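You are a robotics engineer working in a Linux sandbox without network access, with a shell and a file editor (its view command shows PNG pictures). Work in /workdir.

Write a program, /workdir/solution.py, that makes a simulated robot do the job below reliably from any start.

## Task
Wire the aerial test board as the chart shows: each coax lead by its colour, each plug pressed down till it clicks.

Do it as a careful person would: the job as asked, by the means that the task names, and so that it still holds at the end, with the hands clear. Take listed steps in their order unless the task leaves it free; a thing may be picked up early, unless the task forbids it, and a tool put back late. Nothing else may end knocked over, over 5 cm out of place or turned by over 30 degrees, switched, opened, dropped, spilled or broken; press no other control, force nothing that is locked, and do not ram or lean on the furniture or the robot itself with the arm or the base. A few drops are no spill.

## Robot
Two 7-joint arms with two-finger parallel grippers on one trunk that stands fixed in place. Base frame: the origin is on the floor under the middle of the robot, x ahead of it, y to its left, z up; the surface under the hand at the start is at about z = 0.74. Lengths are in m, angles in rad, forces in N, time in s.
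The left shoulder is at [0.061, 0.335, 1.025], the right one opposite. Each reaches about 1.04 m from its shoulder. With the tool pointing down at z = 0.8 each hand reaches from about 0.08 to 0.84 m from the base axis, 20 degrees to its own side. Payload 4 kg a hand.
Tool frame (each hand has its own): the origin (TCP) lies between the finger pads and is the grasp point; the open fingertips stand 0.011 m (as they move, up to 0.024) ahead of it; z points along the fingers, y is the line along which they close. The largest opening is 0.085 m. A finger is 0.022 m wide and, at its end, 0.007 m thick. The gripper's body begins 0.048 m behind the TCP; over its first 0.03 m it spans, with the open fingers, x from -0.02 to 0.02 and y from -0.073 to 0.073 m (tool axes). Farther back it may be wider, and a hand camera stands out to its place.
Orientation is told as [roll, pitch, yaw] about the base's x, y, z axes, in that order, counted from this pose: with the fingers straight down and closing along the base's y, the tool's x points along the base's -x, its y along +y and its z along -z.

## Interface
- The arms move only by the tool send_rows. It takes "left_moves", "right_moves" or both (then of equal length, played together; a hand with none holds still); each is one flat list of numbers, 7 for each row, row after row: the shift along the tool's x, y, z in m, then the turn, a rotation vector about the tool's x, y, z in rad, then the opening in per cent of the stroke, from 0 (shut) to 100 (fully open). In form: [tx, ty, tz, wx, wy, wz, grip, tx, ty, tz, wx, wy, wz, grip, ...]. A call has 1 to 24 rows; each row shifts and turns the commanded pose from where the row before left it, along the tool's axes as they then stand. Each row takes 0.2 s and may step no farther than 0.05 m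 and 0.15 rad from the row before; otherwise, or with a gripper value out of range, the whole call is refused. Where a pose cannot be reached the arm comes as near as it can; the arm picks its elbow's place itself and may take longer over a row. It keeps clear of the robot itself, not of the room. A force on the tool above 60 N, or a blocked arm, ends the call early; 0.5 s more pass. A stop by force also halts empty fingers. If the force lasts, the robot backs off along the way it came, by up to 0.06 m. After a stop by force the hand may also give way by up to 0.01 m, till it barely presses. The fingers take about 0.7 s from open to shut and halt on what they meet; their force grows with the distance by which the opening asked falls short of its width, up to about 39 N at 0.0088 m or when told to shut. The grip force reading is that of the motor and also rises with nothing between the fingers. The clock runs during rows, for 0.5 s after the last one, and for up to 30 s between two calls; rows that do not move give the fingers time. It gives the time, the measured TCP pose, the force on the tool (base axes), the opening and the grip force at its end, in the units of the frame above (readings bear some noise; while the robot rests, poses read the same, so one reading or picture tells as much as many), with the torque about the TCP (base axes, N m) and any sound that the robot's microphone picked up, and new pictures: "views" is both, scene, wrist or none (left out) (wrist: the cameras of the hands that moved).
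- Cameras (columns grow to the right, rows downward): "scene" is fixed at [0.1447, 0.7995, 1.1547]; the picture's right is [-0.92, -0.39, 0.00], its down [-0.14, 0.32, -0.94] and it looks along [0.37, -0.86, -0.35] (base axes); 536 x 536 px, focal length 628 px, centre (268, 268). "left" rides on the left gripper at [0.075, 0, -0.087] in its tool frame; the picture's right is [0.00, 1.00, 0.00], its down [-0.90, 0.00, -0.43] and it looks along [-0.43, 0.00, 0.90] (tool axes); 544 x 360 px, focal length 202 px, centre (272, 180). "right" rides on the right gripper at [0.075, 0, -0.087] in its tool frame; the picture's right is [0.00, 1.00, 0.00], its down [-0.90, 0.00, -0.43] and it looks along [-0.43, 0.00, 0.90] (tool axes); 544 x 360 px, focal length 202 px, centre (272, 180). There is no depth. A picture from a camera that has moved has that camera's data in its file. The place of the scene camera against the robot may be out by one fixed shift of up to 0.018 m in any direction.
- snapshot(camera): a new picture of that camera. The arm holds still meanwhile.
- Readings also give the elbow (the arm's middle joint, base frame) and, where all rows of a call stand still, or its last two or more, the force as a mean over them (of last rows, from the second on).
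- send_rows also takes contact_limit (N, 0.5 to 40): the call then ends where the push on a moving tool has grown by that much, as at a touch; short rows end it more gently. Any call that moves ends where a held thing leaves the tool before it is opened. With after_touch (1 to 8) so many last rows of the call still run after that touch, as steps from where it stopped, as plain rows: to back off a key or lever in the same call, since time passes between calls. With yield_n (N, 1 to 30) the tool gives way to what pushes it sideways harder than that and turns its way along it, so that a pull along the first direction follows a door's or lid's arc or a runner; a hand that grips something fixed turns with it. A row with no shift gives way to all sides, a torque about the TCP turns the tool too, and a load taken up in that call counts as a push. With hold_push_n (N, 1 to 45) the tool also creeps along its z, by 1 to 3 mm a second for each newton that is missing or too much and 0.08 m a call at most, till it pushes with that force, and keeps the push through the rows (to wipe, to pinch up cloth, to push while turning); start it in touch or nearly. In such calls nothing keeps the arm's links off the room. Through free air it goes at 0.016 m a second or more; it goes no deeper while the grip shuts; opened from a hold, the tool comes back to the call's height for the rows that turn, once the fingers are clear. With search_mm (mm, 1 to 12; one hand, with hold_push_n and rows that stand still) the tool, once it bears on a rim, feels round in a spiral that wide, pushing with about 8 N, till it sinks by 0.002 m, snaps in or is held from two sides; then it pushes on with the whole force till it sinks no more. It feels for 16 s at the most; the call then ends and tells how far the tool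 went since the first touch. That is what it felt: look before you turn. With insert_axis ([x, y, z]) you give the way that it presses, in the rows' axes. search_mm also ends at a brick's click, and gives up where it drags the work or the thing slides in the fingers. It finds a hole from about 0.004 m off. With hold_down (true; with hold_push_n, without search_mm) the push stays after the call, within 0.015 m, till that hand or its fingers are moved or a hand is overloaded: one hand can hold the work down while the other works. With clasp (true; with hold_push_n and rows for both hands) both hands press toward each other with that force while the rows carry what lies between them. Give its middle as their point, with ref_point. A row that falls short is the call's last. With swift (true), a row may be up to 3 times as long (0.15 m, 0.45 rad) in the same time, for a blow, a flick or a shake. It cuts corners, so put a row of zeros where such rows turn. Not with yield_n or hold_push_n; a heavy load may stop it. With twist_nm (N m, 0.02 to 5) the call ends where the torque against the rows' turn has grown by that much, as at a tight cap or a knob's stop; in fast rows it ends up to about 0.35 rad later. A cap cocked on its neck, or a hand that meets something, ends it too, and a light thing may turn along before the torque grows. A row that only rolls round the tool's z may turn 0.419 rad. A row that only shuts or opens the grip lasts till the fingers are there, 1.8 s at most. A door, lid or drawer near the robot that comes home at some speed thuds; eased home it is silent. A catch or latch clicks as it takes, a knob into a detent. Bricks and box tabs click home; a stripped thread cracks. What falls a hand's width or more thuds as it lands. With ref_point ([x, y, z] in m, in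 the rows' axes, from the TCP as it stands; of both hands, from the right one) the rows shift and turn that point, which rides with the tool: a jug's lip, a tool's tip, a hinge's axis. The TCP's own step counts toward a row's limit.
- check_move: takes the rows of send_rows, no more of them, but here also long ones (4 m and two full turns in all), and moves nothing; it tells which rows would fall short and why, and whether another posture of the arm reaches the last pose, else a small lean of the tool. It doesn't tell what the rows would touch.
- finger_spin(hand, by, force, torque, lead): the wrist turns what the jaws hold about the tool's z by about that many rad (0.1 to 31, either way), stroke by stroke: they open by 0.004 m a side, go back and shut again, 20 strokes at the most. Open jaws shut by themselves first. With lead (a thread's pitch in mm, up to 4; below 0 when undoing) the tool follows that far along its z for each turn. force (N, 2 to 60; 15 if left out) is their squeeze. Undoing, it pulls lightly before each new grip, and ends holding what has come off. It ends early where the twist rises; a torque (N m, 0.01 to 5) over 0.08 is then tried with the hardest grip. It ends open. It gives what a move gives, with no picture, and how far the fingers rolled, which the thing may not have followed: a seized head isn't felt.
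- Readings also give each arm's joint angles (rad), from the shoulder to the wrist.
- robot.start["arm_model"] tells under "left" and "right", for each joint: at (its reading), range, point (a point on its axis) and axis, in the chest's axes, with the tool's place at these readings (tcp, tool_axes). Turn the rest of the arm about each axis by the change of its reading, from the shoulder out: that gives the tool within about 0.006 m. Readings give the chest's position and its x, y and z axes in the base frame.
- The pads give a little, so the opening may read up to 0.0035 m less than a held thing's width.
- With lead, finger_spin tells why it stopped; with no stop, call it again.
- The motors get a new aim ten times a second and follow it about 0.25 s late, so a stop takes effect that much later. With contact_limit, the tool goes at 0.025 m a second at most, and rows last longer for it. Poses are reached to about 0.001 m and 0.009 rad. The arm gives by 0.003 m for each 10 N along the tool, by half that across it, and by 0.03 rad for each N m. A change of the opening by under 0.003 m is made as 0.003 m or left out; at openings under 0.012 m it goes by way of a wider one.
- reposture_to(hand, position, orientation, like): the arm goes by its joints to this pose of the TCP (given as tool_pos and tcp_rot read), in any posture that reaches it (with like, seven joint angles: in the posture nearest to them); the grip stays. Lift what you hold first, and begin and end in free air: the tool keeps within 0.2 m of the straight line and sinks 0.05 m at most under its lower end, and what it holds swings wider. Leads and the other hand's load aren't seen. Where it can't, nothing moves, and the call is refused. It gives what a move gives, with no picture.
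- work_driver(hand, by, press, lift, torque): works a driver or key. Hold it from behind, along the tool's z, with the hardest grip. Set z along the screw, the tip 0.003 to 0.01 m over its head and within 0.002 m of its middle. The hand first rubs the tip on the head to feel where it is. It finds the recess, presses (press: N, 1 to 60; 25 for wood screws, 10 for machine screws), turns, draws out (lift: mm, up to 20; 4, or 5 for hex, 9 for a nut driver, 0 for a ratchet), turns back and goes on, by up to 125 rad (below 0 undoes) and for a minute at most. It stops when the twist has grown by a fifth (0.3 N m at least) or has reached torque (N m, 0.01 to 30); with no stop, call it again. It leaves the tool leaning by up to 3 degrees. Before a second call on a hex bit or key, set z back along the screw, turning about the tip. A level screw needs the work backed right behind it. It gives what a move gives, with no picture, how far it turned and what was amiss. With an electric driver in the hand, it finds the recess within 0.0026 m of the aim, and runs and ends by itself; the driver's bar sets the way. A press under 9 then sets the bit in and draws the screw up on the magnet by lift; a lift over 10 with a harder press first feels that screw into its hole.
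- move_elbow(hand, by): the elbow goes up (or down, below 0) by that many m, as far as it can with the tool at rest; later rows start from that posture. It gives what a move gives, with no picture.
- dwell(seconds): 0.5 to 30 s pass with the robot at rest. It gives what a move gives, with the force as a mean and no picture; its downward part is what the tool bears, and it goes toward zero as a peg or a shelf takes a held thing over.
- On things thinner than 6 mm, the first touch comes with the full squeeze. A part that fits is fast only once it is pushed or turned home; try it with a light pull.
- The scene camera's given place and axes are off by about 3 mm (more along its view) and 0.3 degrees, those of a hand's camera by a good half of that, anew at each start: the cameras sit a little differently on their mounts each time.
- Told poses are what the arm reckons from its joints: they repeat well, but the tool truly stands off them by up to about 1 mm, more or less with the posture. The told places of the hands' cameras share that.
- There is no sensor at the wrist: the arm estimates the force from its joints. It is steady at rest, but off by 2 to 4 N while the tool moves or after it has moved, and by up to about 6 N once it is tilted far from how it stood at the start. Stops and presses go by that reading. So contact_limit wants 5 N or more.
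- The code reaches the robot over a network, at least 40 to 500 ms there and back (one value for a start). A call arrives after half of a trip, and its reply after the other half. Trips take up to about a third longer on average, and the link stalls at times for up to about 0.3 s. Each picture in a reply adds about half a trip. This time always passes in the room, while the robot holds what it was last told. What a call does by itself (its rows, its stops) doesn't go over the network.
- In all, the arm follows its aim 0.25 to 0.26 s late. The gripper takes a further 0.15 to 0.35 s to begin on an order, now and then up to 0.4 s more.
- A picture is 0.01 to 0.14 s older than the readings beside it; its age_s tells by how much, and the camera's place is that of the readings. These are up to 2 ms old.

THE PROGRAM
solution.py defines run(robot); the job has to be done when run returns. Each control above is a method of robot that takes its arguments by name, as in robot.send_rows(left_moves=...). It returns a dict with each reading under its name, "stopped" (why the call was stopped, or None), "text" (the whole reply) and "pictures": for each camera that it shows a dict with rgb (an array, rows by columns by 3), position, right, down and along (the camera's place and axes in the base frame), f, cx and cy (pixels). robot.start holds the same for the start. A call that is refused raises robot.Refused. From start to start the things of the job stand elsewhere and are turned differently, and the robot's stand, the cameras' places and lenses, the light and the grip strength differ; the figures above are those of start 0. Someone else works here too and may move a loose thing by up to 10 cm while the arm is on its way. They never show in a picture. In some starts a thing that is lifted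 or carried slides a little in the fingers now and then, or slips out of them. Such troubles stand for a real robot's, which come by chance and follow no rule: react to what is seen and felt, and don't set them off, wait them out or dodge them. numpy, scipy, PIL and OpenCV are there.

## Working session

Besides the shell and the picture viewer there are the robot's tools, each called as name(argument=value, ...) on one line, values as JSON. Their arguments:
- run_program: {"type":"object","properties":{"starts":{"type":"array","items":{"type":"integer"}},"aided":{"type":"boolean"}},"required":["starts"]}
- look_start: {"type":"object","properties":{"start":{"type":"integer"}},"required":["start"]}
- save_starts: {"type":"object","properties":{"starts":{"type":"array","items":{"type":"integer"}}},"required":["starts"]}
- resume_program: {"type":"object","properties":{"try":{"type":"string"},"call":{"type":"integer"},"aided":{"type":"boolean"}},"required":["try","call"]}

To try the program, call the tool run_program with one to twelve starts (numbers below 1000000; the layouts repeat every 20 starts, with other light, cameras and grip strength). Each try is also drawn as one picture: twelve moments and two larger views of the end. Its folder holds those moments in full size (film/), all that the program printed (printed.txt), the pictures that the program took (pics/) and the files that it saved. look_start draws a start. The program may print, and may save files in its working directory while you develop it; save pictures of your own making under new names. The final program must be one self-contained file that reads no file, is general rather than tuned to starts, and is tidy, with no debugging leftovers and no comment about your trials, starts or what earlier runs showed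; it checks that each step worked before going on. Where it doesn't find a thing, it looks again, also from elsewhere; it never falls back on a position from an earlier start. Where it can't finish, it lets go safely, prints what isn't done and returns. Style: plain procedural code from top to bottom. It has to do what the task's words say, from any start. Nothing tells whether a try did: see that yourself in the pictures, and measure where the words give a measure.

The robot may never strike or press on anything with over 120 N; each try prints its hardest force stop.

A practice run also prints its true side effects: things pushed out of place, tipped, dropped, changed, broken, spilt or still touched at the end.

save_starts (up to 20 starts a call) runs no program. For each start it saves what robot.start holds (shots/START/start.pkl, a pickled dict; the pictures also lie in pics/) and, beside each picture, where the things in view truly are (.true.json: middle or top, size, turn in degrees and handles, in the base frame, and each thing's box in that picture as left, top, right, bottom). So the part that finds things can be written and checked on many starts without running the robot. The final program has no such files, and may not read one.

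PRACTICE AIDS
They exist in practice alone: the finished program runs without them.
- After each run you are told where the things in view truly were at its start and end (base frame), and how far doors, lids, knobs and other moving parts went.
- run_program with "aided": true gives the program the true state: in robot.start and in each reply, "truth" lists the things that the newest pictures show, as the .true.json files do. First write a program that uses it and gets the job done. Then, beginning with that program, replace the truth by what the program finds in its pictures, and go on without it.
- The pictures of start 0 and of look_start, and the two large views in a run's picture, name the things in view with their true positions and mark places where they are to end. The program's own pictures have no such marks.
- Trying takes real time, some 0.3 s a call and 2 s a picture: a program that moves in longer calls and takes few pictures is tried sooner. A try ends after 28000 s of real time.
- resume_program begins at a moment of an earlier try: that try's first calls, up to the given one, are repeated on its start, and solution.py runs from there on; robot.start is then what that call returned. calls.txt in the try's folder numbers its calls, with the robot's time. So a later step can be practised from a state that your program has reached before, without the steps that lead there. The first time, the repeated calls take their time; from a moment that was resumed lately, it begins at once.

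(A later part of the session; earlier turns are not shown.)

```bash
cd /workdir; cat src/c_arm.py
```

```text
# ---------------------------------------------------------------- the arms and the room around them

def arm_model(start, hand):
    """An arm as three links that stand in line when all its joints read zero."""
    model = start["arm_model"][hand]
    points = np.vstack([model["point"], model["tcp"]]) + start["chest position"]
    axes = unit(np.vstack([model["axis"], model["tool_axes"]]))
    for joint in reversed(range(7)):
        undo = turned(axes[joint], -model["at"][joint])
        points[joint + 1:] = points[joint] + (points[joint + 1:] - points[joint]) @ undo.T
        axes[joint + 1:] = axes[joint + 1:] @ undo.T
    upper, fore, last = np.diff(points[1::2, 2])
    return SimpleNamespace(shoulder=np.r_[points[0, :2], points[1, 2]], upper=upper, fore=fore, last=last,
                           signs=np.rint(axes[:7, 1] + axes[:7, 2]), limits=np.array(model["range"]),
                           tool=Rotation.from_matrix(axes[7:].T).as_matrix())


def arm_places(arm, postures):
    """Elbows, wrists, tool positions and tool axes for an array of postures."""
    angles = postures * arm.signs
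    upper = Rotation.from_euler("ZYZ", angles[:, :3]).as_matrix()
    fore = upper @ turned(LEFT, angles[:, 3])
    axes = fore @ Rotation.from_euler("ZYZ", angles[:, 4:]).as_matrix() @ arm.tool
    elbows = arm.shoulder + arm.upper * upper[..., 2]
    wrists = elbows + arm.fore * fore[..., 2]
    return elbows, wrists, wrists + arm.last * axes[..., 2], axes


def ball_joint_angles(turns):
    """Both sets of angles about z, y and z that make up each of the rotation matrices."""
    angles = np.stack([np.arctan2(turns[:, 1, 2], turns[:, 0, 2]), np.arccos(np.clip(turns[:, 2, 2], -1, 1)),
                       np.arctan2(turns[:, 2, 1], -turns[:, 2, 0])], 1)
    return angles, angles * [1, -1, 1] + [np.pi, 0, np.pi]


def arm_postures(arm, pose):
    """Postures that give a pose, whatever the joint limits, with the elbow at steps round its circle."""
    span = pose[0] - arm.last * pose[1][:, 2] - arm.shoulder
    cos = (span @ span - arm.upper ** 2 - arm.fore ** 2) / (2 * arm.upper * arm.fore)
    bend = np.arccos(np.clip(cos, -1, 1))
    lead = np.arctan2(arm.fore * np.sin(bend), arm.upper + arm.fore * np.cos(bend))
    along = unit(span)
    outward = turned(along, np.linspace(-1.9, 1.9, 39)) @ unit(UP - along * along[2])
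    x, z = np.sin(lead) * along - np.cos(lead) * outward, np.cos(lead) * along + np.sin(lead) * outward
    upper = np.stack([x, np.cross(z, x), z], -1)
    wrist = (upper @ turned(LEFT, bend)).transpose(0, 2, 1) @ pose[1] @ arm.tool.T
    return wrap(arm.signs * np.vstack([np.c_[first, np.full(len(first), bend), last]
                                       for first in ball_joint_angles(upper) for last in ball_joint_angles(wrist)]))


def finger_balls(gap):
    """The pads at an opening, as balls in the tool frame."""
    return np.array([(end * x, side * (gap / 2 + radius), z, radius) for end in (1, -1) for side in (1, -1)
                     for x, z, radius in ((0.0075, 0.0203, 0.0035), (0.006, 0.011, 0.005), (0.004, -0.002, 0.0075))])


def carried(balls, positions, axes):
    """Balls of the tool frame in the base frame, for one pose or an array of them."""
    centres = positions[..., None, :] + balls[:, :3] @ np.swapaxes(axes, -1, -2)
    return np.concatenate([centres, np.broadcast_to(balls[:, 3:], centres[..., :1].shape)], -1)


def link_balls(arm, postures):
    elbows, wrists = arm_places(arm, postures)[:2]
    centres = np.concatenate([np.linspace(elbows, arm.shoulder, 5, axis=1)[:, :2], np.linspace(elbows, wrists, 5, axis=1)[:, 1:4]], 1)
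    return np.concatenate([centres, np.full(centres[..., :1].shape, 0.06)], -1)


def arm_balls(arm, postures):
    """The whole arm with its open hand, for an array of postures."""
    hand = np.vstack([HAND_BALLS, finger_balls(STROKE), [(0, side * 0.055, -0.03, 0.02) for side in (1, -1)]])
    return np.concatenate([link_balls(arm, postures), carried(hand, *arm_places(arm, postures)[2:])], 1)


def ball_gaps(balls, others):
    """For each ball, the distance to the nearest of the others."""
    gaps = (cdist(balls[..., :3].reshape(-1, 3), others[:, :3]) - others[:, 3]).min(1, initial=1.0)
    return gaps.reshape(balls.shape[:-1]) - balls[..., 3]


def clearance(job, hand, balls):
    """For each set of balls, the least distance from anything solid; the other arm is at its rest."""
    u, v, z = np.moveaxis(from_base(job.board, balls[..., :3]), -1, 0)
    gaps = [z, BACK_WALL - u, v - RIGHT_WALL, np.maximum(LEFT_EDGE - v, z - 0.3)]
    for u0, u1, v0, v1, top in BOXES.values():
        gaps.append(np.sqrt((u - u.clip(u0, u1)) ** 2 + (v - v.clip(v0, v1)) ** 2 + (z - top).clip(0) ** 2))
    x, y, _ = np.moveaxis(from_base(job.chart, balls[..., :3]), -1, 0)
    gaps.append(np.max([z * np.sin(CHART_LEAN) - x * np.cos(CHART_LEAN), np.abs(y) - CHART_HALF_WIDTH,
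                        z - CHART_LENGTH * np.cos(CHART_LEAN)], 0))
    standing = [(*(socket_top(job, name) + height * UP), PLUG_RADIUS) for name in job.seated for height in (0.006, 0.02, 0.034)]
    others = np.vstack([TRUNK_BALLS, job.idle["left" if hand == "right" else "right"]] + standing)
    return np.minimum(np.min(gaps, 0) - balls[..., 3], ball_gaps(balls, others)).min(-1)


def cord_clearance(job, balls):
    """For each set of balls, the least distance from the arches that the cords of wired leads stand in."""
    arches = [np.zeros((0, 4))]
    for ends in job.wiring.values():
        if all(name in job.seated for name in ends):
            first, last = (socket_top(job, name) + 0.04 * UP for name in ends)
            angle = np.linspace(0, np.pi, 15)[:, None]
            centres = first + (last - first) * (1 - np.cos(angle)) / 2 + 0.105 * np.sin(angle) * UP
            arches.append(np.c_[centres, 0.003 + 0.017 * np.sin(angle)])
    return ball_gaps(balls, np.vstack(arches)).min(-1)


def free_postures(job, hand, stance):
    """The postures for a stance that keep off the joint limits and the room, and what each costs."""
    arm = job.arms[hand]
    postures = arm_postures(arm, pose_of(stance))
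    slack = np.minimum(postures - arm.limits[:, 0], arm.limits[:, 1] - postures).min(1)
    postures, slack = postures[slack > 0.1], slack[slack > 0.1]
    if len(postures) == 0:
        return postures, slack
    gaps = clearance(job, hand, link_balls(arm, postures))
    costs = ramp(slack, 0.45, 0.1) ** 2 + ramp(gaps, 0.12, 0.03) ** 2 + ramp(np.abs(postures[:, [1, 5]]), 0.35, 0).sum(1) ** 2
    return postures[gaps > 0.03], costs[gaps > 0.03]


def route_postures(job, hand, stances, unbroken):
    """The cheapest run of postures through the stances, with no leap in it; or None.

    If unbroken, the arm is at the first stance already; else it has yet to travel there."""
    layers, parents = [joints(job, hand)[None]], []
    totals = np.zeros(1)
    for stance in stances:
        postures, costs = free_postures(job, hand, stance)
        if len(postures) == 0:
            return None
        leaps = cdist(postures, layers[-1], "chebyshev")
        if parents or unbroken:
            sums = totals + cdist(postures, layers[-1], "sqeuclidean") * 4 + np.where(leaps > 0.6, np.inf, 0)
        else:
            sums = totals + 2 * leaps ** 2
        totals = sums.min(1) + 0.3 * costs
        if np.isinf(totals.min()):
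            return None
        layers.append(postures)
        parents.append(sums.argmin(1))
    index, run = totals.argmin(), []
    for postures, parent in zip(layers[::-1], parents[::-1]):
        run.append(postures[index])
        index = parent[index]
    return np.array(run[::-1])


# ---------------------------------------------------------------- moving

def joints(job, hand):
    return np.array(job.reply[hand + "_joint angles"])


def measured_pose(job, hand):
    return np.array(job.reply[hand + "_tool_pos"]), tool_axes(*job.reply[hand + "_tcp_rot"])


def listen(job, reply):
    """Count the clicks of plugs that go home and the pops of plugs that come out."""
    sounds = " ".join(line for line in reply["text"].splitlines() if line.startswith("heard"))
    job.clicks += sounds.count("snap")
    job.pops += sounds.count("pop")


def take_note(job, hand, reply, aim):
    """Keep a call's reply and the pose that the hand is now commanded to."""
    job.reply = reply
    job.aims[hand] = measured_pose(job, hand) if reply["stopped"] else aim
    listen(job, reply)


def move(job, hand, stance, gap, still=0, step=0.025, **options):
    """Go a short, straight way with the fingers asked to this gap, then stand for some rows."""
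    (position, axes), aim = job.aims[hand], pose_of(stance)
    shift, spin = aim[0] - position, turn_between(axes, aim[1])
    count = 1 + int(max(np.linalg.norm(shift) / step, np.linalg.norm(spin) / 0.12))
    rows = []
    for _ in range(count):
        rows.append([*(axes.T @ shift / count), *(spin / count), 100 * gap / STROKE])
        axes = axes @ Rotation.from_rotvec(spin / count).as_matrix()
    rows += [[0] * 6 + [100 * gap / STROKE]] * still
    for first in range(0, len(rows), 24):
        moves = {hand + "_moves": np.ravel(rows[first:first + 24]).tolist()}
        take_note(job, hand, job.robot.send_rows(**moves, **options), aim)
        if job.reply["stopped"]:
            return False
    return True


def set_fingers(job, hand, gap, rows=3):
    moves = {hand + "_moves": [0, 0, 0, 0, 0, 0, 100 * gap / STROKE] * rows}
    take_note(job, hand, job.robot.send_rows(**moves), job.aims[hand])
    return job.reply[hand + "_finger_gap"]


def swing(job, hand, pose, posture):
    """Go to a pose by the joints.  Returns whether the robot found a way there."""
    try:
        reply = job.robot.reposture_to(hand=hand, position=pose[0].tolist(), orientation=tool_angles(pose[1]).tolist(),
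                                       like=posture.tolist())
    except job.robot.Refused:
        return False
    take_note(job, hand, reply, pose)
    if reply["stopped"]:
        raise RuntimeError(f"the {hand} arm was stopped: {reply['stopped']}")
    return True


def joint_line(start, end, step):
    return np.linspace(start, end, 2 + int(np.abs(end - start).max() / step))


def way_flaws(job, hand, way):
    """How much nearer than it should an empty hand comes to solid things, and to cords, on a way by the joints."""
    arm = job.arms[hand]
    line = np.vstack([joint_line(first, last, 0.05) for first, last in zip(way, way[1:])])
    balls, (elbows, _, positions, _) = arm_balls(arm, line), arm_places(arm, line)
    own = np.linalg.norm(np.linspace(arm.shoulder, elbows, 5) - positions, axis=2).min(0) - 0.15
    own = np.minimum(own, CEILING - positions[:, 2])
    from_ends = cdist(positions, positions[[0, -1]])
    return [max(0, (np.minimum(0.035, (gaps[[0, -1]] - 0.005 + 0.1 * from_ends).min(1)) - gaps).max())
            for gaps in (np.minimum(clearance(job, hand, balls), own), cord_clearance(job, balls))]


def travel(job, hand, stance, posture):
    """Take an empty hand to a stance, round whatever is in the way."""
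    arm, start = job.arms[hand], joints(job, hand)
    dice = np.random.default_rng(0)
    ways = [np.array([start, posture])]
    for spread in np.linspace(0.1, 0.9, 500):
        way = np.linspace(start, posture, dice.integers(3, 5))
        way[1:-1] += dice.normal(0, spread, 7) + dice.normal(0, spread / 2, way[1:-1].shape)
        way[1:-1] = way[1:-1].clip(arm.limits[:, 0] + 0.15, arm.limits[:, 1] - 0.15)
        ways.append(way)
    best, least = None, np.inf
    for way in sorted(ways, key=lambda way: np.abs(np.diff(way, axis=0)).max(1).sum() + 0.3 * len(way)):
        solid, cords = way_flaws(job, hand, way)
        if solid < 0.01 and 3 * solid + cords < least:
            best, least = way, 3 * solid + cords
        if least == 0:
            break
    if best is None:
        raise RuntimeError(f"the {hand} arm has no free way")
    stops = np.vstack([joint_line(first, last, 1.1)[1:] for first, last in zip(best, best[1:])])
    poses = list(zip(*arm_places(arm, stops)[2:]))[:-1] + [pose_of(stance)]
    if not all(swing(job, hand, pose, stop) for pose, stop in zip(poses, stops)):
        raise RuntimeError(f"the {hand} arm refused a move")


def go_to(job, hand, stance):
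    postures, costs = free_postures(job, hand, stance)
    if len(postures) == 0:
        raise RuntimeError(f"the {hand} arm does not reach")
    leaps = np.abs(postures - joints(job, hand))
    travel(job, hand, stance, postures[(leaps.max(1) + 0.2 * leaps.sum(1) + 1.5 * costs).argmin()])


def follow(job, hand, corners):
    """Carry the hand from the first corner, where it is, along the others, in as few swings as keep near them.

    Where there is no swing, the hand goes on in rows."""
    arm, stances = job.arms[hand], route(corners)
    postures = route_postures(job, hand, stances, True)
    marks = np.array([(0, 0, 0.02, 0), (0.08, 0, -0.1, 0), (0, 0.07, -0.07, 0)])
    track = np.array([carried(marks, *pose_of(stance)).ravel() for stance in route(corners, 0.006)])

    def keeps_near(posture):
        places = arm_places(arm, joint_line(joints(job, hand), posture, 0.05))[2:]
        strays = cdist(carried(marks, *places).reshape(len(places[0]), -1), track).min(1)
        return strays.max() < 0.035 and np.abs(posture - joints(job, hand)).max() < 1.2

    index = 0
    while index < len(stances) - 1:
        index += 1
        while index < len(stances) - 1 and postures is not None and keeps_near(postures[index + 1]):
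            index += 1
        if postures is None or not swing(job, hand, pose_of(stances[index]), postures[index]):
            if not move(job, hand, stances[index], 0):
                raise RuntimeError(f"the {hand} arm cannot follow the way")


def rest(job, hand):
    """Bring a hand up to its own side, out of the other's way."""
    if np.linalg.norm(measured_pose(job, hand)[0] - REST[hand][:3]) > 0.01:
        go_to(job, hand, REST[hand])
    job.idle[hand] = arm_balls(job.arms[hand], joints(job, hand)[None])[0]


def take_turn(job, hand):
    rest(job, "left" if hand == "right" else "right")


def snapshot(job, hand):
    reply = job.robot.snapshot(camera=hand)
    listen(job, reply)
    return remounted(develop(reply["pictures"][hand]), job.mounts[hand])


def look(job, hand, eye, pitch=0.0, yaw=0.0):
    """A view from this place of the camera, or from above it where the hand has no room there."""
    take_turn(job, hand)
    for rise in (0, 0.03, 0.06, 0.1, 0.15):
        axes = tool_axes(0, pitch, yaw)
        stance = np.r_[eye + rise * UP - axes @ CAMERA, pitch, yaw]
        balls = carried(np.vstack([HAND_BALLS, finger_balls(STROKE)]), stance[:3], axes)
        if clearance(job, hand, balls) > 0.03 and cord_clearance(job, balls) > 0.01:
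            break
    else:
        raise RuntimeError(f"the {hand} hand has no room to look")
    go_to(job, hand, stance)
    return snapshot(job, hand)
```

```bash
cd /workdir; cat src/d_job.py
```

```text
# ---------------------------------------------------------------- finding the board, the chart and the plugs

def side_of(point):
    return "left" if point[1] > 0 else "right"


def find_board(job):
    """Find the board, then measure it and the cameras' mounts on its sockets."""
    views = [(hand, develop(job.robot.start["pictures"][hand])) for hand in HANDS]
    board, score = match_board([view for _, view in views])
    for eye in ((0.4, 0.05, 1.15), (0.4, -0.15, 1.15), (0.4, 0.25, 1.15)):
        if score < 0.55:
            hand = side_of(eye)
            views.append((hand, look(job, hand, np.array(eye))))
            board, score = match_board([views[-1][1]])
    if score < 0.55:
        raise RuntimeError("the board was not found")
    job.board, job.chart = board, np.r_[to_base(board, (0.2, 0, 0))[:2], board[2]]
    for hand in HANDS:
        for turn in (0, 1, -1, 0.5, -0.5):
            yaw = board[2] + 0.85 * turn
            views.append((hand, look(job, hand, to_base(board, (0.05, 0, 0.26)) - 0.03 * heading(yaw), 0, yaw)))
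            if turn not in (0, 1):
                job.board, mounts, counts = fit_board(board, views)
                if counts[hand] >= 18:
                    break
        if counts[hand] < 8:
            raise RuntimeError("the sockets were not found")
    job.mounts = mounts
    job.views = [remounted(view, mounts[hand]) for hand, view in views]


def read_chart(job):
    """Find where the chart stands and which sockets each lead joins."""
    middle = to_base(job.board, (0.25, 0, 0))
    for u, v, height in ((0.02, 0, 0.29), (0, -0.08, 0.33), (0, 0.08, 0.33), (0.05, 0, 0.26), (-0.06, 0, 0.3)):
        view = look(job, "right", to_base(job.board, (u, v, height)), -0.88, job.board[2])
        chart, score = match_chart([view], (*middle[:2], job.board[2]), (0.12, 0.25, 0.4))
        wiring = read_wiring(view, chart) if score > 0.5 else None
        if wiring:
            job.chart = chart
            job.wiring = wiring
            return
    raise RuntimeError("the chart could not be read")


def plug_spots(job, views, colour):
    """Places on the table where the views show something as thick as a plug in this colour, the newest first."""
    spots = []
    for view in views[::-1]:
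        points = table_clutter(job, view, colour)
        points = points[(points[:, 2] > 0.011) & (points[:, 2] < 0.03)]
        if len(points) > 12:
            spots.append(np.r_[np.median(points[:, :2], 0), TABLE])
    return spots


def survey(job, colour, tries):
    """Look for a lead's loose plugs, first where they are thought to be.  Returns them and what lies on the table there."""
    bench = [to_base(job.board, (u, v, 0)) for u, v in ((0, 0.35), (0, -0.33), (-0.08, 0), (0.1, 0), (0.15, 0.4), (0.15, -0.35),
                                                       (-0.15, 0.3), (-0.15, -0.3))]
    spots, visited = job.hints.get(colour, []) + plug_spots(job, job.views, colour)[:2] + bench, []
    while spots and len(visited) < tries:
        spot = spots.pop(0)
        if any(np.linalg.norm(spot - other) < 0.04 for other in visited):
            continue
        visited.append(spot)
        u, v, _ = from_base(job.board, spot)
        middle = to_base(job.board, (max(u - 0.035, -0.13), np.clip(v, RIGHT_WALL + 0.19, LEFT_EDGE - 0.1), 0.26))
        try:
            views = [look(job, side_of(middle), middle + aside * LEFT) for aside in (0.07, -0.07)]
        except RuntimeError:
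            continue
        job.views = job.views[-9:] + views
        plugs = find_plugs(job, views, colour)
        near = [plug for plug in plugs if np.linalg.norm((plug.middle - spot)[:2]) < 0.1]
        if near:
            return near, {other: table_clutter(job, views[1], other) for other in HUES}
        spots = [np.r_[plug.middle[:2], TABLE] for plug in plugs] + plug_spots(job, views, colour)[:1] + spots
    return [], {}


# ---------------------------------------------------------------- planning

def holding(lean, tip, dip, yaw):
    """The stance that puts a held plug's tip at a point, dipped by an angle and pointing against the yaw."""
    axis = plug_axis(yaw + np.pi, dip)
    corner = tip - GRIP_BACK * axis + GRIP_DEPTH * plug_axis(yaw + np.pi, dip + np.pi / 2)
    return np.r_[corner - tool_axes(0, lean - dip, yaw) @ FINGER_CORNER, lean - dip, yaw]


def grasp_yaws(plug):
    """The yaws at which the fingers can close on a plug."""
    yaws = [np.arctan2(-plug.axis[1], -plug.axis[0])]
    if -plug.axis[2] > np.sin(STEEP):
        yaws += [yaw for yaw in YAWS if abs(plug.axis @ heading(yaw + np.pi / 2)) < 0.3]
    return yaws


def grasp_stance(plug, lean, yaw, away=0.0):
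    """The stance that grips a plug, or the one so far back on the way to it."""
    dip = np.arctan2(-plug.axis[2], -plug.axis @ heading(yaw))
    tip = plug.middle + PLUG_MIDDLE * plug_axis(yaw + np.pi, dip) + away * plug_axis(yaw + np.pi, (dip - np.pi) / 2)
    return holding(lean, tip, dip, yaw)


def over_socket(job, name, lean, yaw, height):
    return holding(lean, socket_top(job, name) + height * UP, np.pi / 2, yaw)


def stance_cost(job, hand, stance, gap):
    """How tight a stance is for the hand and the arm; infinite where it cannot be taken."""
    body, fingers = carried(HAND_BALLS, *pose_of(stance)), carried(finger_balls(gap), *pose_of(stance))
    room = clearance(job, hand, body)
    if room < 0.003 or clearance(job, hand, fingers) < 0.0003:
        return np.inf
    costs = free_postures(job, hand, stance)[1]
    pressed = max(0, -cord_clearance(job, np.vstack([body, fingers])))
    return 2 * ramp(room, 0.025, 0.003) + 80 * pressed + costs.min(initial=np.inf) + ramp(len(costs), 16, 0)


def finger_room(plug, yaw, colour, clutter):
    """How far the table is free of leads beside the place where a plug is gripped."""
    room, grip = 1.0, plug.middle - (GRIP_BACK - PLUG_MIDDLE) * plug.axis
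    for other, points in clutter.items():
        along, beside = np.abs((points - grip) @ heading(yaw)), np.abs((points - grip) @ heading(yaw + np.pi / 2))
        room = beside[(along < 0.011) & (beside > (0.013 if other == colour else 0.008))].min(initial=room)
    return room if grip[2] < TABLE + 0.03 else 1.0


def seat_costs(job, hand, lean, name):
    """What it costs to come to a socket with each of the yaws."""
    seats = [over_socket(job, name, lean, yaw, -PIN_LENGTH - 0.002) for yaw in YAWS]
    return np.array([stance_cost(job, hand, seat, 0.03) + stance_cost(job, hand, drawn_back(seat, 0.06), 0.03) / 2 for seat in seats])


def drawn_back(stance, distance):
    return shifted(stance, -distance * pose_of(stance)[1][:, 2])


def cord_costs(bearings):
    """What it costs, by yaw and bearing, that the cord has to leave the socket past the hand."""
    return 3 * ramp(-np.cos(np.subtract.outer(YAWS, bearings)), 0, 1)


def landing_costs(job, colour, first, second, clutter):
    """What it costs to set the second plug down at each of the bearings from the first socket, and to fetch it."""
    foot = np.r_[socket_top(job, first)[:2], TABLE]
    others = np.vstack([points[:, :2] for other, points in clutter.items() if other != colour] + [(9, 9)])
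    standing = np.array([socket_top(job, name)[:2] for name in job.seated] + [(9, 9)])
    later = SimpleNamespace(**{**vars(job), "seated": job.seated | {first}})
    seats = {(hand, lean): seat_costs(later, hand, lean, second) for hand in HANDS for lean in LEANS}
    costs = np.full(len(BEARINGS), np.inf)
    for index, bearing in enumerate(BEARINGS):
        way = foot + np.outer(np.linspace(0, LANDING_RADIUS, 26), heading(bearing))
        place = way[-9:]
        u, v, _ = from_base(job.board, place).T
        edge = min((u - FRONT_EDGE).min(), (LEFT_EDGE - v).min())
        plate = np.maximum(BOXES["plate"][0] - u, np.abs(v) - BOXES["plate"][3]).min()
        if edge < 0.035 or plate < 0 or clearance(job, "left", np.c_[place + 0.05 * UP, np.zeros(len(place))]) < 0.049:
            continue
        plug = SimpleNamespace(middle=foot + RESTING_RADIUS * heading(bearing) + 0.012 * UP, axis=plug_axis(bearing, 0.3))
        fetch = min(stance_cost(later, hand, grasp_stance(plug, lean, bearing + np.pi), 0.03)
                    + (seat + 0.5 * np.abs(wrap(YAWS - bearing - np.pi))).min() for (hand, lean), seat in seats.items())
        costs[index] = (fetch + 3 * ramp(edge, 0.09, 0.035) + 3 * ramp(plate, 0.06, 0)
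                        + 2 * ramp(cdist(place[:, :2], others).min(), 0.05, 0) + ramp(cdist(way[:, :2], standing).min(), 0.04, 0))
    return costs


def carry_corners(job, plan):
    """The way of a held plug from just over where it lay to just over its goal."""
    grasp = grasp_stance(plan.plug, plan.lean, plan.side)
    yaw = grasp[4] + wrap(plan.goal[4] - grasp[4])
    lifted, arrived = shifted(grasp, 0.04 * UP), shifted(np.r_[plan.goal[:4], yaw], 0.05 * UP)
    if plan.landing is not None:
        raised = np.r_[plan.plug.middle[:2], TABLE + HANG_HEIGHT + 0.07, plan.tilt, grasp[4]]
        hanging = np.r_[plan.landing - HANG_AHEAD * heading(yaw) - HANG_ASIDE * heading(yaw + plan.bend) + HANG_HEIGHT * UP, plan.tilt, yaw]
        inward = unit((arrived[:3] - plan.landing) * [1, 1, 0])
        low = np.r_[plan.landing + 0.11 * inward + 0.15 * UP, arrived[3] / 2, yaw]
        return [lifted, raised, shifted(hanging, 0.07 * UP), shifted(hanging, -0.03 * UP), low, arrived]
    anchor = socket_top(job, plan.anchor)
    start, end = (unit((stance[:3] - anchor) * [1, 1, 0]) for stance in (lifted, arrived))
    past = anchor + (0.13 if start @ end > 0 else 0.09) * unit(start + end)
    return [lifted, np.r_[past[:2], TABLE + 0.15, 0, (grasp[4] + yaw) / 2], arrived]


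def socket_goals(job, colour, clutter, chance):
    """The ways to end a carry on a socket's rim: each a hand, its lean and its stance, with a cost.

    For a first plug there is also a cost for each of the bearings at which the second may be set down."""
    goals = []
    for socket, other in (job.wiring[colour], job.wiring[colour][::-1]):
        if socket in job.seated:
            continue
        if other in job.seated:
            toward = socket_top(job, other) - socket_top(job, socket)
            cords, landings = cord_costs(np.arctan2(toward[1], toward[0])), [None] * len(YAWS)
        else:
            cords, landings = 0, cord_costs(BEARINGS) + landing_costs(job, colour, socket, other, clutter) + [chance() for _ in BEARINGS]
        goals += [dict(cost=cost, hand=hand, lean=lean, goal=over_socket(job, socket, lean, yaw, 0), socket=socket, anchor=other,
                       landing=None, landings=row)
                  for hand in HANDS for lean in LEANS
                  for yaw, cost, row in zip(YAWS, seat_costs(job, hand, lean, socket) + cords, landings) if np.isfinite(cost)]
    return goals


def table_goals(job, colour, clutter):
    """The ways to end a carry on the table, at places where a plug is easy to take."""
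    others = np.vstack([points[:, :2] for other, points in clutter.items() if other != colour] + [(9, 9)])
    side = np.sign(sum(SOCKETS[name][1] for name in job.wiring[colour]) + 0.1)
    goals = []
    for u in (-0.09, -0.04, 0.01):
        for v in (0.29, 0.37, 0.45, -0.29, -0.37, -0.45):
            tip = to_base(job.board, (u, v, PLUG_RADIUS))
            cost = (stance_cost(job, side_of(tip), holding(LEANS[0], tip, 0, 0), 0.03) + (v * side < 0)
                    + 2 * ramp(cdist([tip[:2] + (0.03, 0)], others).min(), 0.07, 0.02))
            goals += [dict(cost=cost + abs(lean - SLIGHT_LEANS[1]), hand=hand, lean=lean, goal=holding(lean, tip, 0, 0), socket=None,
                           landing=np.r_[(tip + 0.17 * AHEAD)[:2], TABLE], landings=None)
                      for hand in HANDS for lean in np.r_[LEANS, SLIGHT_LEANS] if np.isfinite(cost)]
    return goals


def cord_bend(job, colour, plug, yaw, clutter):
    """The way, counted from the hand's yaw, in which the hairpin bend of the cord will lead from the upright plug."""
    if plug.socket:
        return job.bends[plug.socket] - yaw
    beside = (clutter[colour] - plug.middle) @ heading(yaw + np.pi / 2)
    return np.copysign(np.pi / 2, np.sign(beside[(np.abs(beside) > 0.012) & (np.abs(beside) < 0.12)]).sum())


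def grasp_options(job, colour, plugs, clutter, hand, lean):
    """The ways for a hand to take one of the plugs: each a plug, the hand's yaw and its opening, with a cost."""
    options = []
    for plug in plugs:
        for yaw in grasp_yaws(plug):
            room = finger_room(plug, yaw, colour, clutter)
            gap = np.clip(2 * (room - 0.009), 0.023, 0.032)
            cost = (stance_cost(job, hand, grasp_stance(plug, lean, yaw), gap)
                    + stance_cost(job, hand, grasp_stance(plug, lean, yaw, HOVER), gap) / 2 + 4 * ramp(room, 0.024, 0.014) + 5 * (1 - plug.score)
                    + 2 * abs(plug.axis[2]) + 5 * abs(plug.axis @ heading(yaw + np.pi / 2)))
            if np.isfinite(cost):
                options.append(dict(cost=cost, plug=plug, side=yaw, gap=gap, bend=cord_bend(job, colour, plug, yaw, clutter)))
    return options


def joined(job, grasp, goal):
    """The plan made of a grasp and a goal.  A second plug only stays where it is set down if the cord bends that way."""
    plan = SimpleNamespace(**{**grasp, **goal})
    plan.cost = grasp["cost"] + goal["cost"] + 0.5 * abs(wrap(plan.goal[4] - plan.side))
    if plan.landings is not None:
        costs = plan.landings + 6 * ramp(np.abs(wrap(BEARINGS - plan.goal[4] - plan.bend)), 0.5, 2)
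        plan.landing = np.r_[socket_top(job, plan.socket)[:2], TABLE] + LANDING_RADIUS * heading(BEARINGS[costs.argmin()])
        plan.cost += costs.min()
    return plan


def choose_plan(job, colour, plugs, goals, clutter, chance):
    """The cheapest pair of a grasp and a goal that an arm can carry through in one sweep, or None."""
    grasps = {key: grasp_options(job, colour, plugs, clutter, *key) for key in {(goal["hand"], goal["lean"]) for goal in goals}}
    plans = [joined(job, grasp, goal) for goal in goals for grasp in grasps[goal["hand"], goal["lean"]]]
    plans = sorted((plan for plan in plans if np.isfinite(plan.cost)), key=lambda plan: plan.cost + chance())
    for plan, tilt in product(plans[:100], (0, -0.4)):
        plan.tilt = tilt
        corners = [grasp_stance(plan.plug, plan.lean, plan.side, away) for away in (HOVER, 0)] + carry_corners(job, plan)
        body = np.array([carried(HAND_BALLS, *pose_of(stance)) for stance in route(corners[2:])])
        if clearance(job, plan.hand, body).min() < 0.015:
            continue
        postures = route_postures(job, plan.hand, route(corners + [shifted(corners[-1], -0.06 * UP)], 0.04), False)
        if postures is not None:
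            plan.posture = postures[0]
            return plan
    return None


# ---------------------------------------------------------------- handling

def holds_plug(job, hand):
    return abs(job.reply[hand + "_finger_gap"] - 2 * PLUG_RADIUS) < 0.0015


def aimed_stance(job, hand):
    return np.r_[job.aims[hand][0], tool_angles(job.aims[hand][1])[1:]]


def let_go(job, hand, gap):
    """Open a little, draw back along the fingers and upward, then open wide."""
    set_fingers(job, hand, gap, 5)
    back = drawn_back(aimed_stance(job, hand), 0.045)
    move(job, hand, back, gap, step=0.015)
    move(job, hand, shifted(drawn_back(back, 0.04), 0.06 * UP), gap)
    set_fingers(job, hand, STROKE)


def sight_plug(job, colour, plan):
    """Measure the chosen plug again from close by, from both sides of it."""
    hover, views = grasp_stance(plan.plug, plan.lean, plan.side, HOVER), []
    for aside in (0.04, -0.04):
        stance = shifted(hover, aside * heading(plan.side + np.pi / 2))
        if clearance(job, plan.hand, carried(np.vstack([HAND_BALLS, finger_balls(STROKE)]), *pose_of(stance))) < 0.008:
            stance = hover
        move(job, plan.hand, stance, STROKE)
        views.append(snapshot(job, plan.hand))
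    job.views += views
    axis = plan.plug.axis
    plug = fit_plug(views, [bench_mask(job, view, colour) for view in views], plan.plug.middle,
                    [(np.arctan2(axis[1], axis[0]), -np.arcsin(axis[2]))])
    if not plug or plug.score < 0.6 or np.linalg.norm(plug.middle - plan.plug.middle) > 0.012 or plug.axis @ axis < 0.9:
        raise RuntimeError("the plug no longer lies where it was seen")
    plan.plug = plug
    if -plug.axis[2] < np.sin(STEEP):
        plan.side += wrap(grasp_yaws(plug)[0] - plan.side)


def pick_up(job, plan):
    """From over the plug, grip it and lift it a little: off the table, or out of its socket."""
    hand, grasp, source = plan.hand, grasp_stance(plan.plug, plan.lean, plan.side), plan.plug.socket
    move(job, hand, grasp_stance(plan.plug, plan.lean, plan.side, HOVER - 0.01), plan.gap, still=2)
    move(job, hand, grasp_stance(plan.plug, plan.lean, plan.side, 0.02), plan.gap)
    if move(job, hand, grasp, plan.gap, contact_limit=10):
        set_fingers(job, hand, 0, 6)
    if not holds_plug(job, hand):
        raise RuntimeError("the plug was not gripped cleanly")
    pops = job.pops
    move(job, hand, shifted(grasp, 0.04 * UP), 0, step=0.008)
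    if source and (job.pops > pops or holds_plug(job, hand)):
        job.pops = pops
        job.seated.remove(source)
        job.raised.pop(source, None)
    if not holds_plug(job, hand):
        raise RuntimeError("the plug slipped out of the fingers")


def slide_in_hand(job, colour, plan):
    """How far the held plug has slid toward its tip, as far as the hand's camera can tell."""
    if not holds_plug(job, plan.hand):
        raise RuntimeError("the plug slipped out of the fingers")
    view, (position, axes) = snapshot(job, plan.hand), measured_pose(job, plan.hand)
    upright = holding(plan.lean, np.zeros(3), np.pi / 2, 0)
    into_hand = axes @ pose_of(upright)[1].T
    shift, score = plug_shift(view, colour, position + into_hand @ (PLUG_MIDDLE * UP - upright[:3]), into_hand @ -UP)
    if score < 0.2:
        return 0
    if not -0.008 < shift < 0.012:
        raise RuntimeError("the plug does not sit rightly in the fingers")
    return shift


def push_down(job, hand, depth, force):
    """Go straight down, slowly, till the push has grown by this force.  Returns the hand's height."""
    move(job, hand, shifted(aimed_stance(job, hand), -depth * UP), 0, step=0.0015, contact_limit=force)
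    job.aims[hand] = measured_pose(job, hand)
    return job.aims[hand][0][2]


def feel_for_hole(job, hand, width):
    """Feel round for the socket's hole in a spiral of this many mm.  Returns the hand's height."""
    down = -UP @ job.aims[hand][1]
    reply = job.robot.send_rows(**{hand + "_moves": [0] * 35}, hold_push_n=9, search_mm=width, insert_axis=down.tolist())
    take_note(job, hand, reply, None)
    job.aims[hand] = measured_pose(job, hand)
    return job.aims[hand][0][2]


def rock_in(job, hand):
    """Lean on a plug that has stuck askew and rock it round, so that it passes through the upright."""
    turns = np.linspace(0, 1, 17)
    way = [(0, 0, -depth) for depth in (0, 0.004, 0.008)]
    way += [0.0035 * np.sin(np.pi * turn) * heading(5 * np.pi * turn) - 0.012 * UP for turn in turns] + [(0, 0, -0.004)]
    rows = np.c_[np.diff(way, axis=0) @ job.aims[hand][1], np.zeros((len(way) - 1, 4))]
    take_note(job, hand, job.robot.send_rows(**{hand + "_moves": rows.ravel().tolist()}), None)
    job.aims[hand] = measured_pose(job, hand)


def press_home(job, colour, plan):
    """Put the held plug into its socket, by feel if need be, and push till it clicks."""
    hand, clicks = plan.hand, job.clicks
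    for width in (3, 5, 8):
        move(job, hand, shifted(plan.goal, 0.018 * UP), 0, step=0.015)
        rim = shifted(plan.goal, slide_in_hand(job, colour, plan) * UP)
        move(job, hand, shifted(rim, 0.005 * UP), 0, step=0.005, contact_limit=8)
        height = push_down(job, hand, 0.018, 8)
        if height > rim[2] - 0.0035:
            height = feel_for_hole(job, hand, width)
            move(job, hand, np.r_[(job.aims[hand][0][:2] + rim[:2]) / 2, height - 0.002, rim[3:]], 0)
        if height < rim[2] - 0.002:
            push_down(job, hand, 0.024, 25)
            if job.clicks == clicks:
                rock_in(job, hand)
        if job.clicks > clicks:
            job.seated.add(plan.socket)
            job.bends[plan.socket] = plan.goal[4] + plan.bend
            return
        move(job, hand, shifted(aimed_stance(job, hand), 0.02 * UP), 0, step=0.008)
    raise RuntimeError("the plug did not click")


def put_down(job, plan, corners):
    """Lay a held plug on the table again: a first plug on the landing place, a second where it lay."""
    here = aimed_stance(job, plan.hand)
    nearest = np.argmin([np.linalg.norm(corner[:3] - here[:3]) for corner in corners])
    here[4] = corners[nearest][4] + wrap(here[4] - corners[nearest][4])
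    way = corners[nearest::-1]
    if plan.landing is not None:
        way = [corners[nearest], corners[-2], holding(plan.lean, plan.landing + (0.04 + PLUG_RADIUS) * UP, 0, corners[-1][4])]
    follow(job, plan.hand, [here] + way)
    move(job, plan.hand, shifted(way[-1], -0.038 * UP), 0, contact_limit=8)


def carry_out(job, colour, plan):
    """Go to the planned plug, grip it, bring it to its goal and leave it there."""
    take_turn(job, plan.hand)
    travel(job, plan.hand, grasp_stance(plan.plug, plan.lean, plan.side, HOVER), plan.posture)
    if plan.plug.socket is None:
        job.hints[colour] = [np.r_[plan.plug.middle[:2], TABLE]]
        sight_plug(job, colour, plan)
    corners = carry_corners(job, plan)
    try:
        pick_up(job, plan)
        follow(job, plan.hand, corners)
        if plan.landing is not None:
            job.hints[colour] = [np.r_[(0.75 * plan.landing + 0.25 * plan.goal[:3])[:2], TABLE]]
        if plan.socket:
            press_home(job, colour, plan)
        else:
            move(job, plan.hand, shifted(plan.goal, 0.002 * UP), 0, contact_limit=8)
    except RuntimeError:
        if holds_plug(job, plan.hand):
            put_down(job, plan, corners)
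        job.hints[colour] = [np.r_[job.aims[plan.hand][0][:2], TABLE]] + job.hints.get(colour, [])
        raise
    finally:
        let_go(job, plan.hand, plan.gap)


def seat_again(job, colour, name, clutter, chance):
    """Draw the plug out of a socket and seat it afresh; a loose second plug is set down anew on the way."""
    plug = SimpleNamespace(middle=seated_middle(job, name) + job.raised.get(name, 0) * UP, axis=-UP, score=1.0, socket=name)
    without = SimpleNamespace(**{**vars(job), "seated": job.seated - {name}})
    plan = choose_plan(without, colour, [plug], socket_goals(without, colour, clutter, chance), clutter, chance)
    if plan is None:
        raise RuntimeError(f"no hand can take the plug in {name}")
    carry_out(job, colour, plan)


def advance_lead(job, colour, chance):
    """Seat one more plug of a lead, or else bring the lead into a better place for it."""
    anchors = [name for name in job.wiring[colour] if name in job.seated]
    for name in anchors:
        if name in job.raised:
            return seat_again(job, colour, name, {}, chance)
    plugs, clutter = survey(job, colour, 4 if anchors else 10)
    plan = plugs and choose_plan(job, colour, plugs, socket_goals(job, colour, clutter, chance), clutter, chance)
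    if not plan and anchors:
        return seat_again(job, colour, anchors[0], clutter, chance)
    if not plugs:
        raise RuntimeError("no loose plug was found")
    plan = plan or choose_plan(job, colour, plugs, table_goals(job, colour, clutter), clutter, chance)
    if not plan:
        raise RuntimeError("no hand can take a plug")
    carry_out(job, colour, plan)


def check_sockets(job):
    """Look at the seated plugs from the front, and note those that are gone or stand too high."""
    job.pops = 0
    views = []
    for u, v, height, pitch in ((-0.15, 0.13, 0.17, -0.3), (-0.15, -0.13, 0.17, -0.3), (-0.03, 0, 0.36, 0)):
        eye = to_base(job.board, (u, v, height))
        try:
            views.append(look(job, side_of(eye), eye, pitch, job.board[2]))
        except RuntimeError as trouble:
            print(f"checking the sockets: {trouble}")
    for colour, ends in job.wiring.items():
        for name in job.seated.intersection(ends):
            fits = [plug_shift(view, colour, seated_middle(job, name), -UP) for view in views]
            shifts = [shift for shift, score in fits[:2] if score > 0.6]
            if shifts and max(shifts) < -0.003:
                job.raised[name] = -max(shifts)
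            elif all(score < 0.45 for _, score in fits) and any(socket_pixel(view, socket_top(job, name)) is not None for view in views):
                job.seated.remove(name)


def unwired(job, colour):
    return [name for name in job.wiring[colour] if name not in job.seated or name in job.raised]


def wire_lead(job, colour, dice):
    for attempt in range(7):
        if job.pops:
            check_sockets(job)
        if not unwired(job, colour):
            return
        try:
            advance_lead(job, colour, lambda: 0.7 * max(0, attempt - 1) * dice.random())
        except RuntimeError as trouble:
            print(f"{colour} lead: {trouble}")


def lead_order(job):
    """From right to left, first the leads to the back row, then those that arch over them along the front row."""
    places = {colour: np.array([SOCKETS[name] for name in ends]) for colour, ends in job.wiring.items()}
    return sorted(places, key=lambda colour: (-places[colour][:, 0].max(), places[colour][:, 1].min()))


def wire_board(job):
    dice = np.random.default_rng(0)
    for _ in range(3):
        for colour in lead_order(job):
            wire_lead(job, colour, dice)
        check_sockets(job)
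        if not any(unwired(job, colour) for colour in job.wiring):
            return


def run(robot):
    job = SimpleNamespace(robot=robot, reply=robot.start, clicks=0, pops=0, seated=set(), raised={}, bends={}, wiring={}, hints={}, views=[],
                          arms={hand: arm_model(robot.start, hand) for hand in HANDS},
                          mounts={hand: np.zeros(6) for hand in HANDS},
                          board=np.array([0.45, 0.0, 0.0]), chart=np.array([0.65, 0.0, 0.0]))
    job.aims = {hand: measured_pose(job, hand) for hand in HANDS}
    job.idle = {hand: arm_balls(job.arms[hand], joints(job, hand)[None])[0] for hand in HANDS}
    try:
        find_board(job)
        read_chart(job)
        wire_board(job)
        for hand in HANDS:
            rest(job, hand)
    except RuntimeError as trouble:
        print(f"stopped: {trouble}")
    missing = [f"{colour} to {name}" for colour in job.wiring for name in unwired(job, colour)]
    if missing or not job.wiring:
        print("not done:", ", ".join(missing) or "no lead is wired")
    else:
        print("done: all leads are wired as the chart shows, and every plug has clicked")
```

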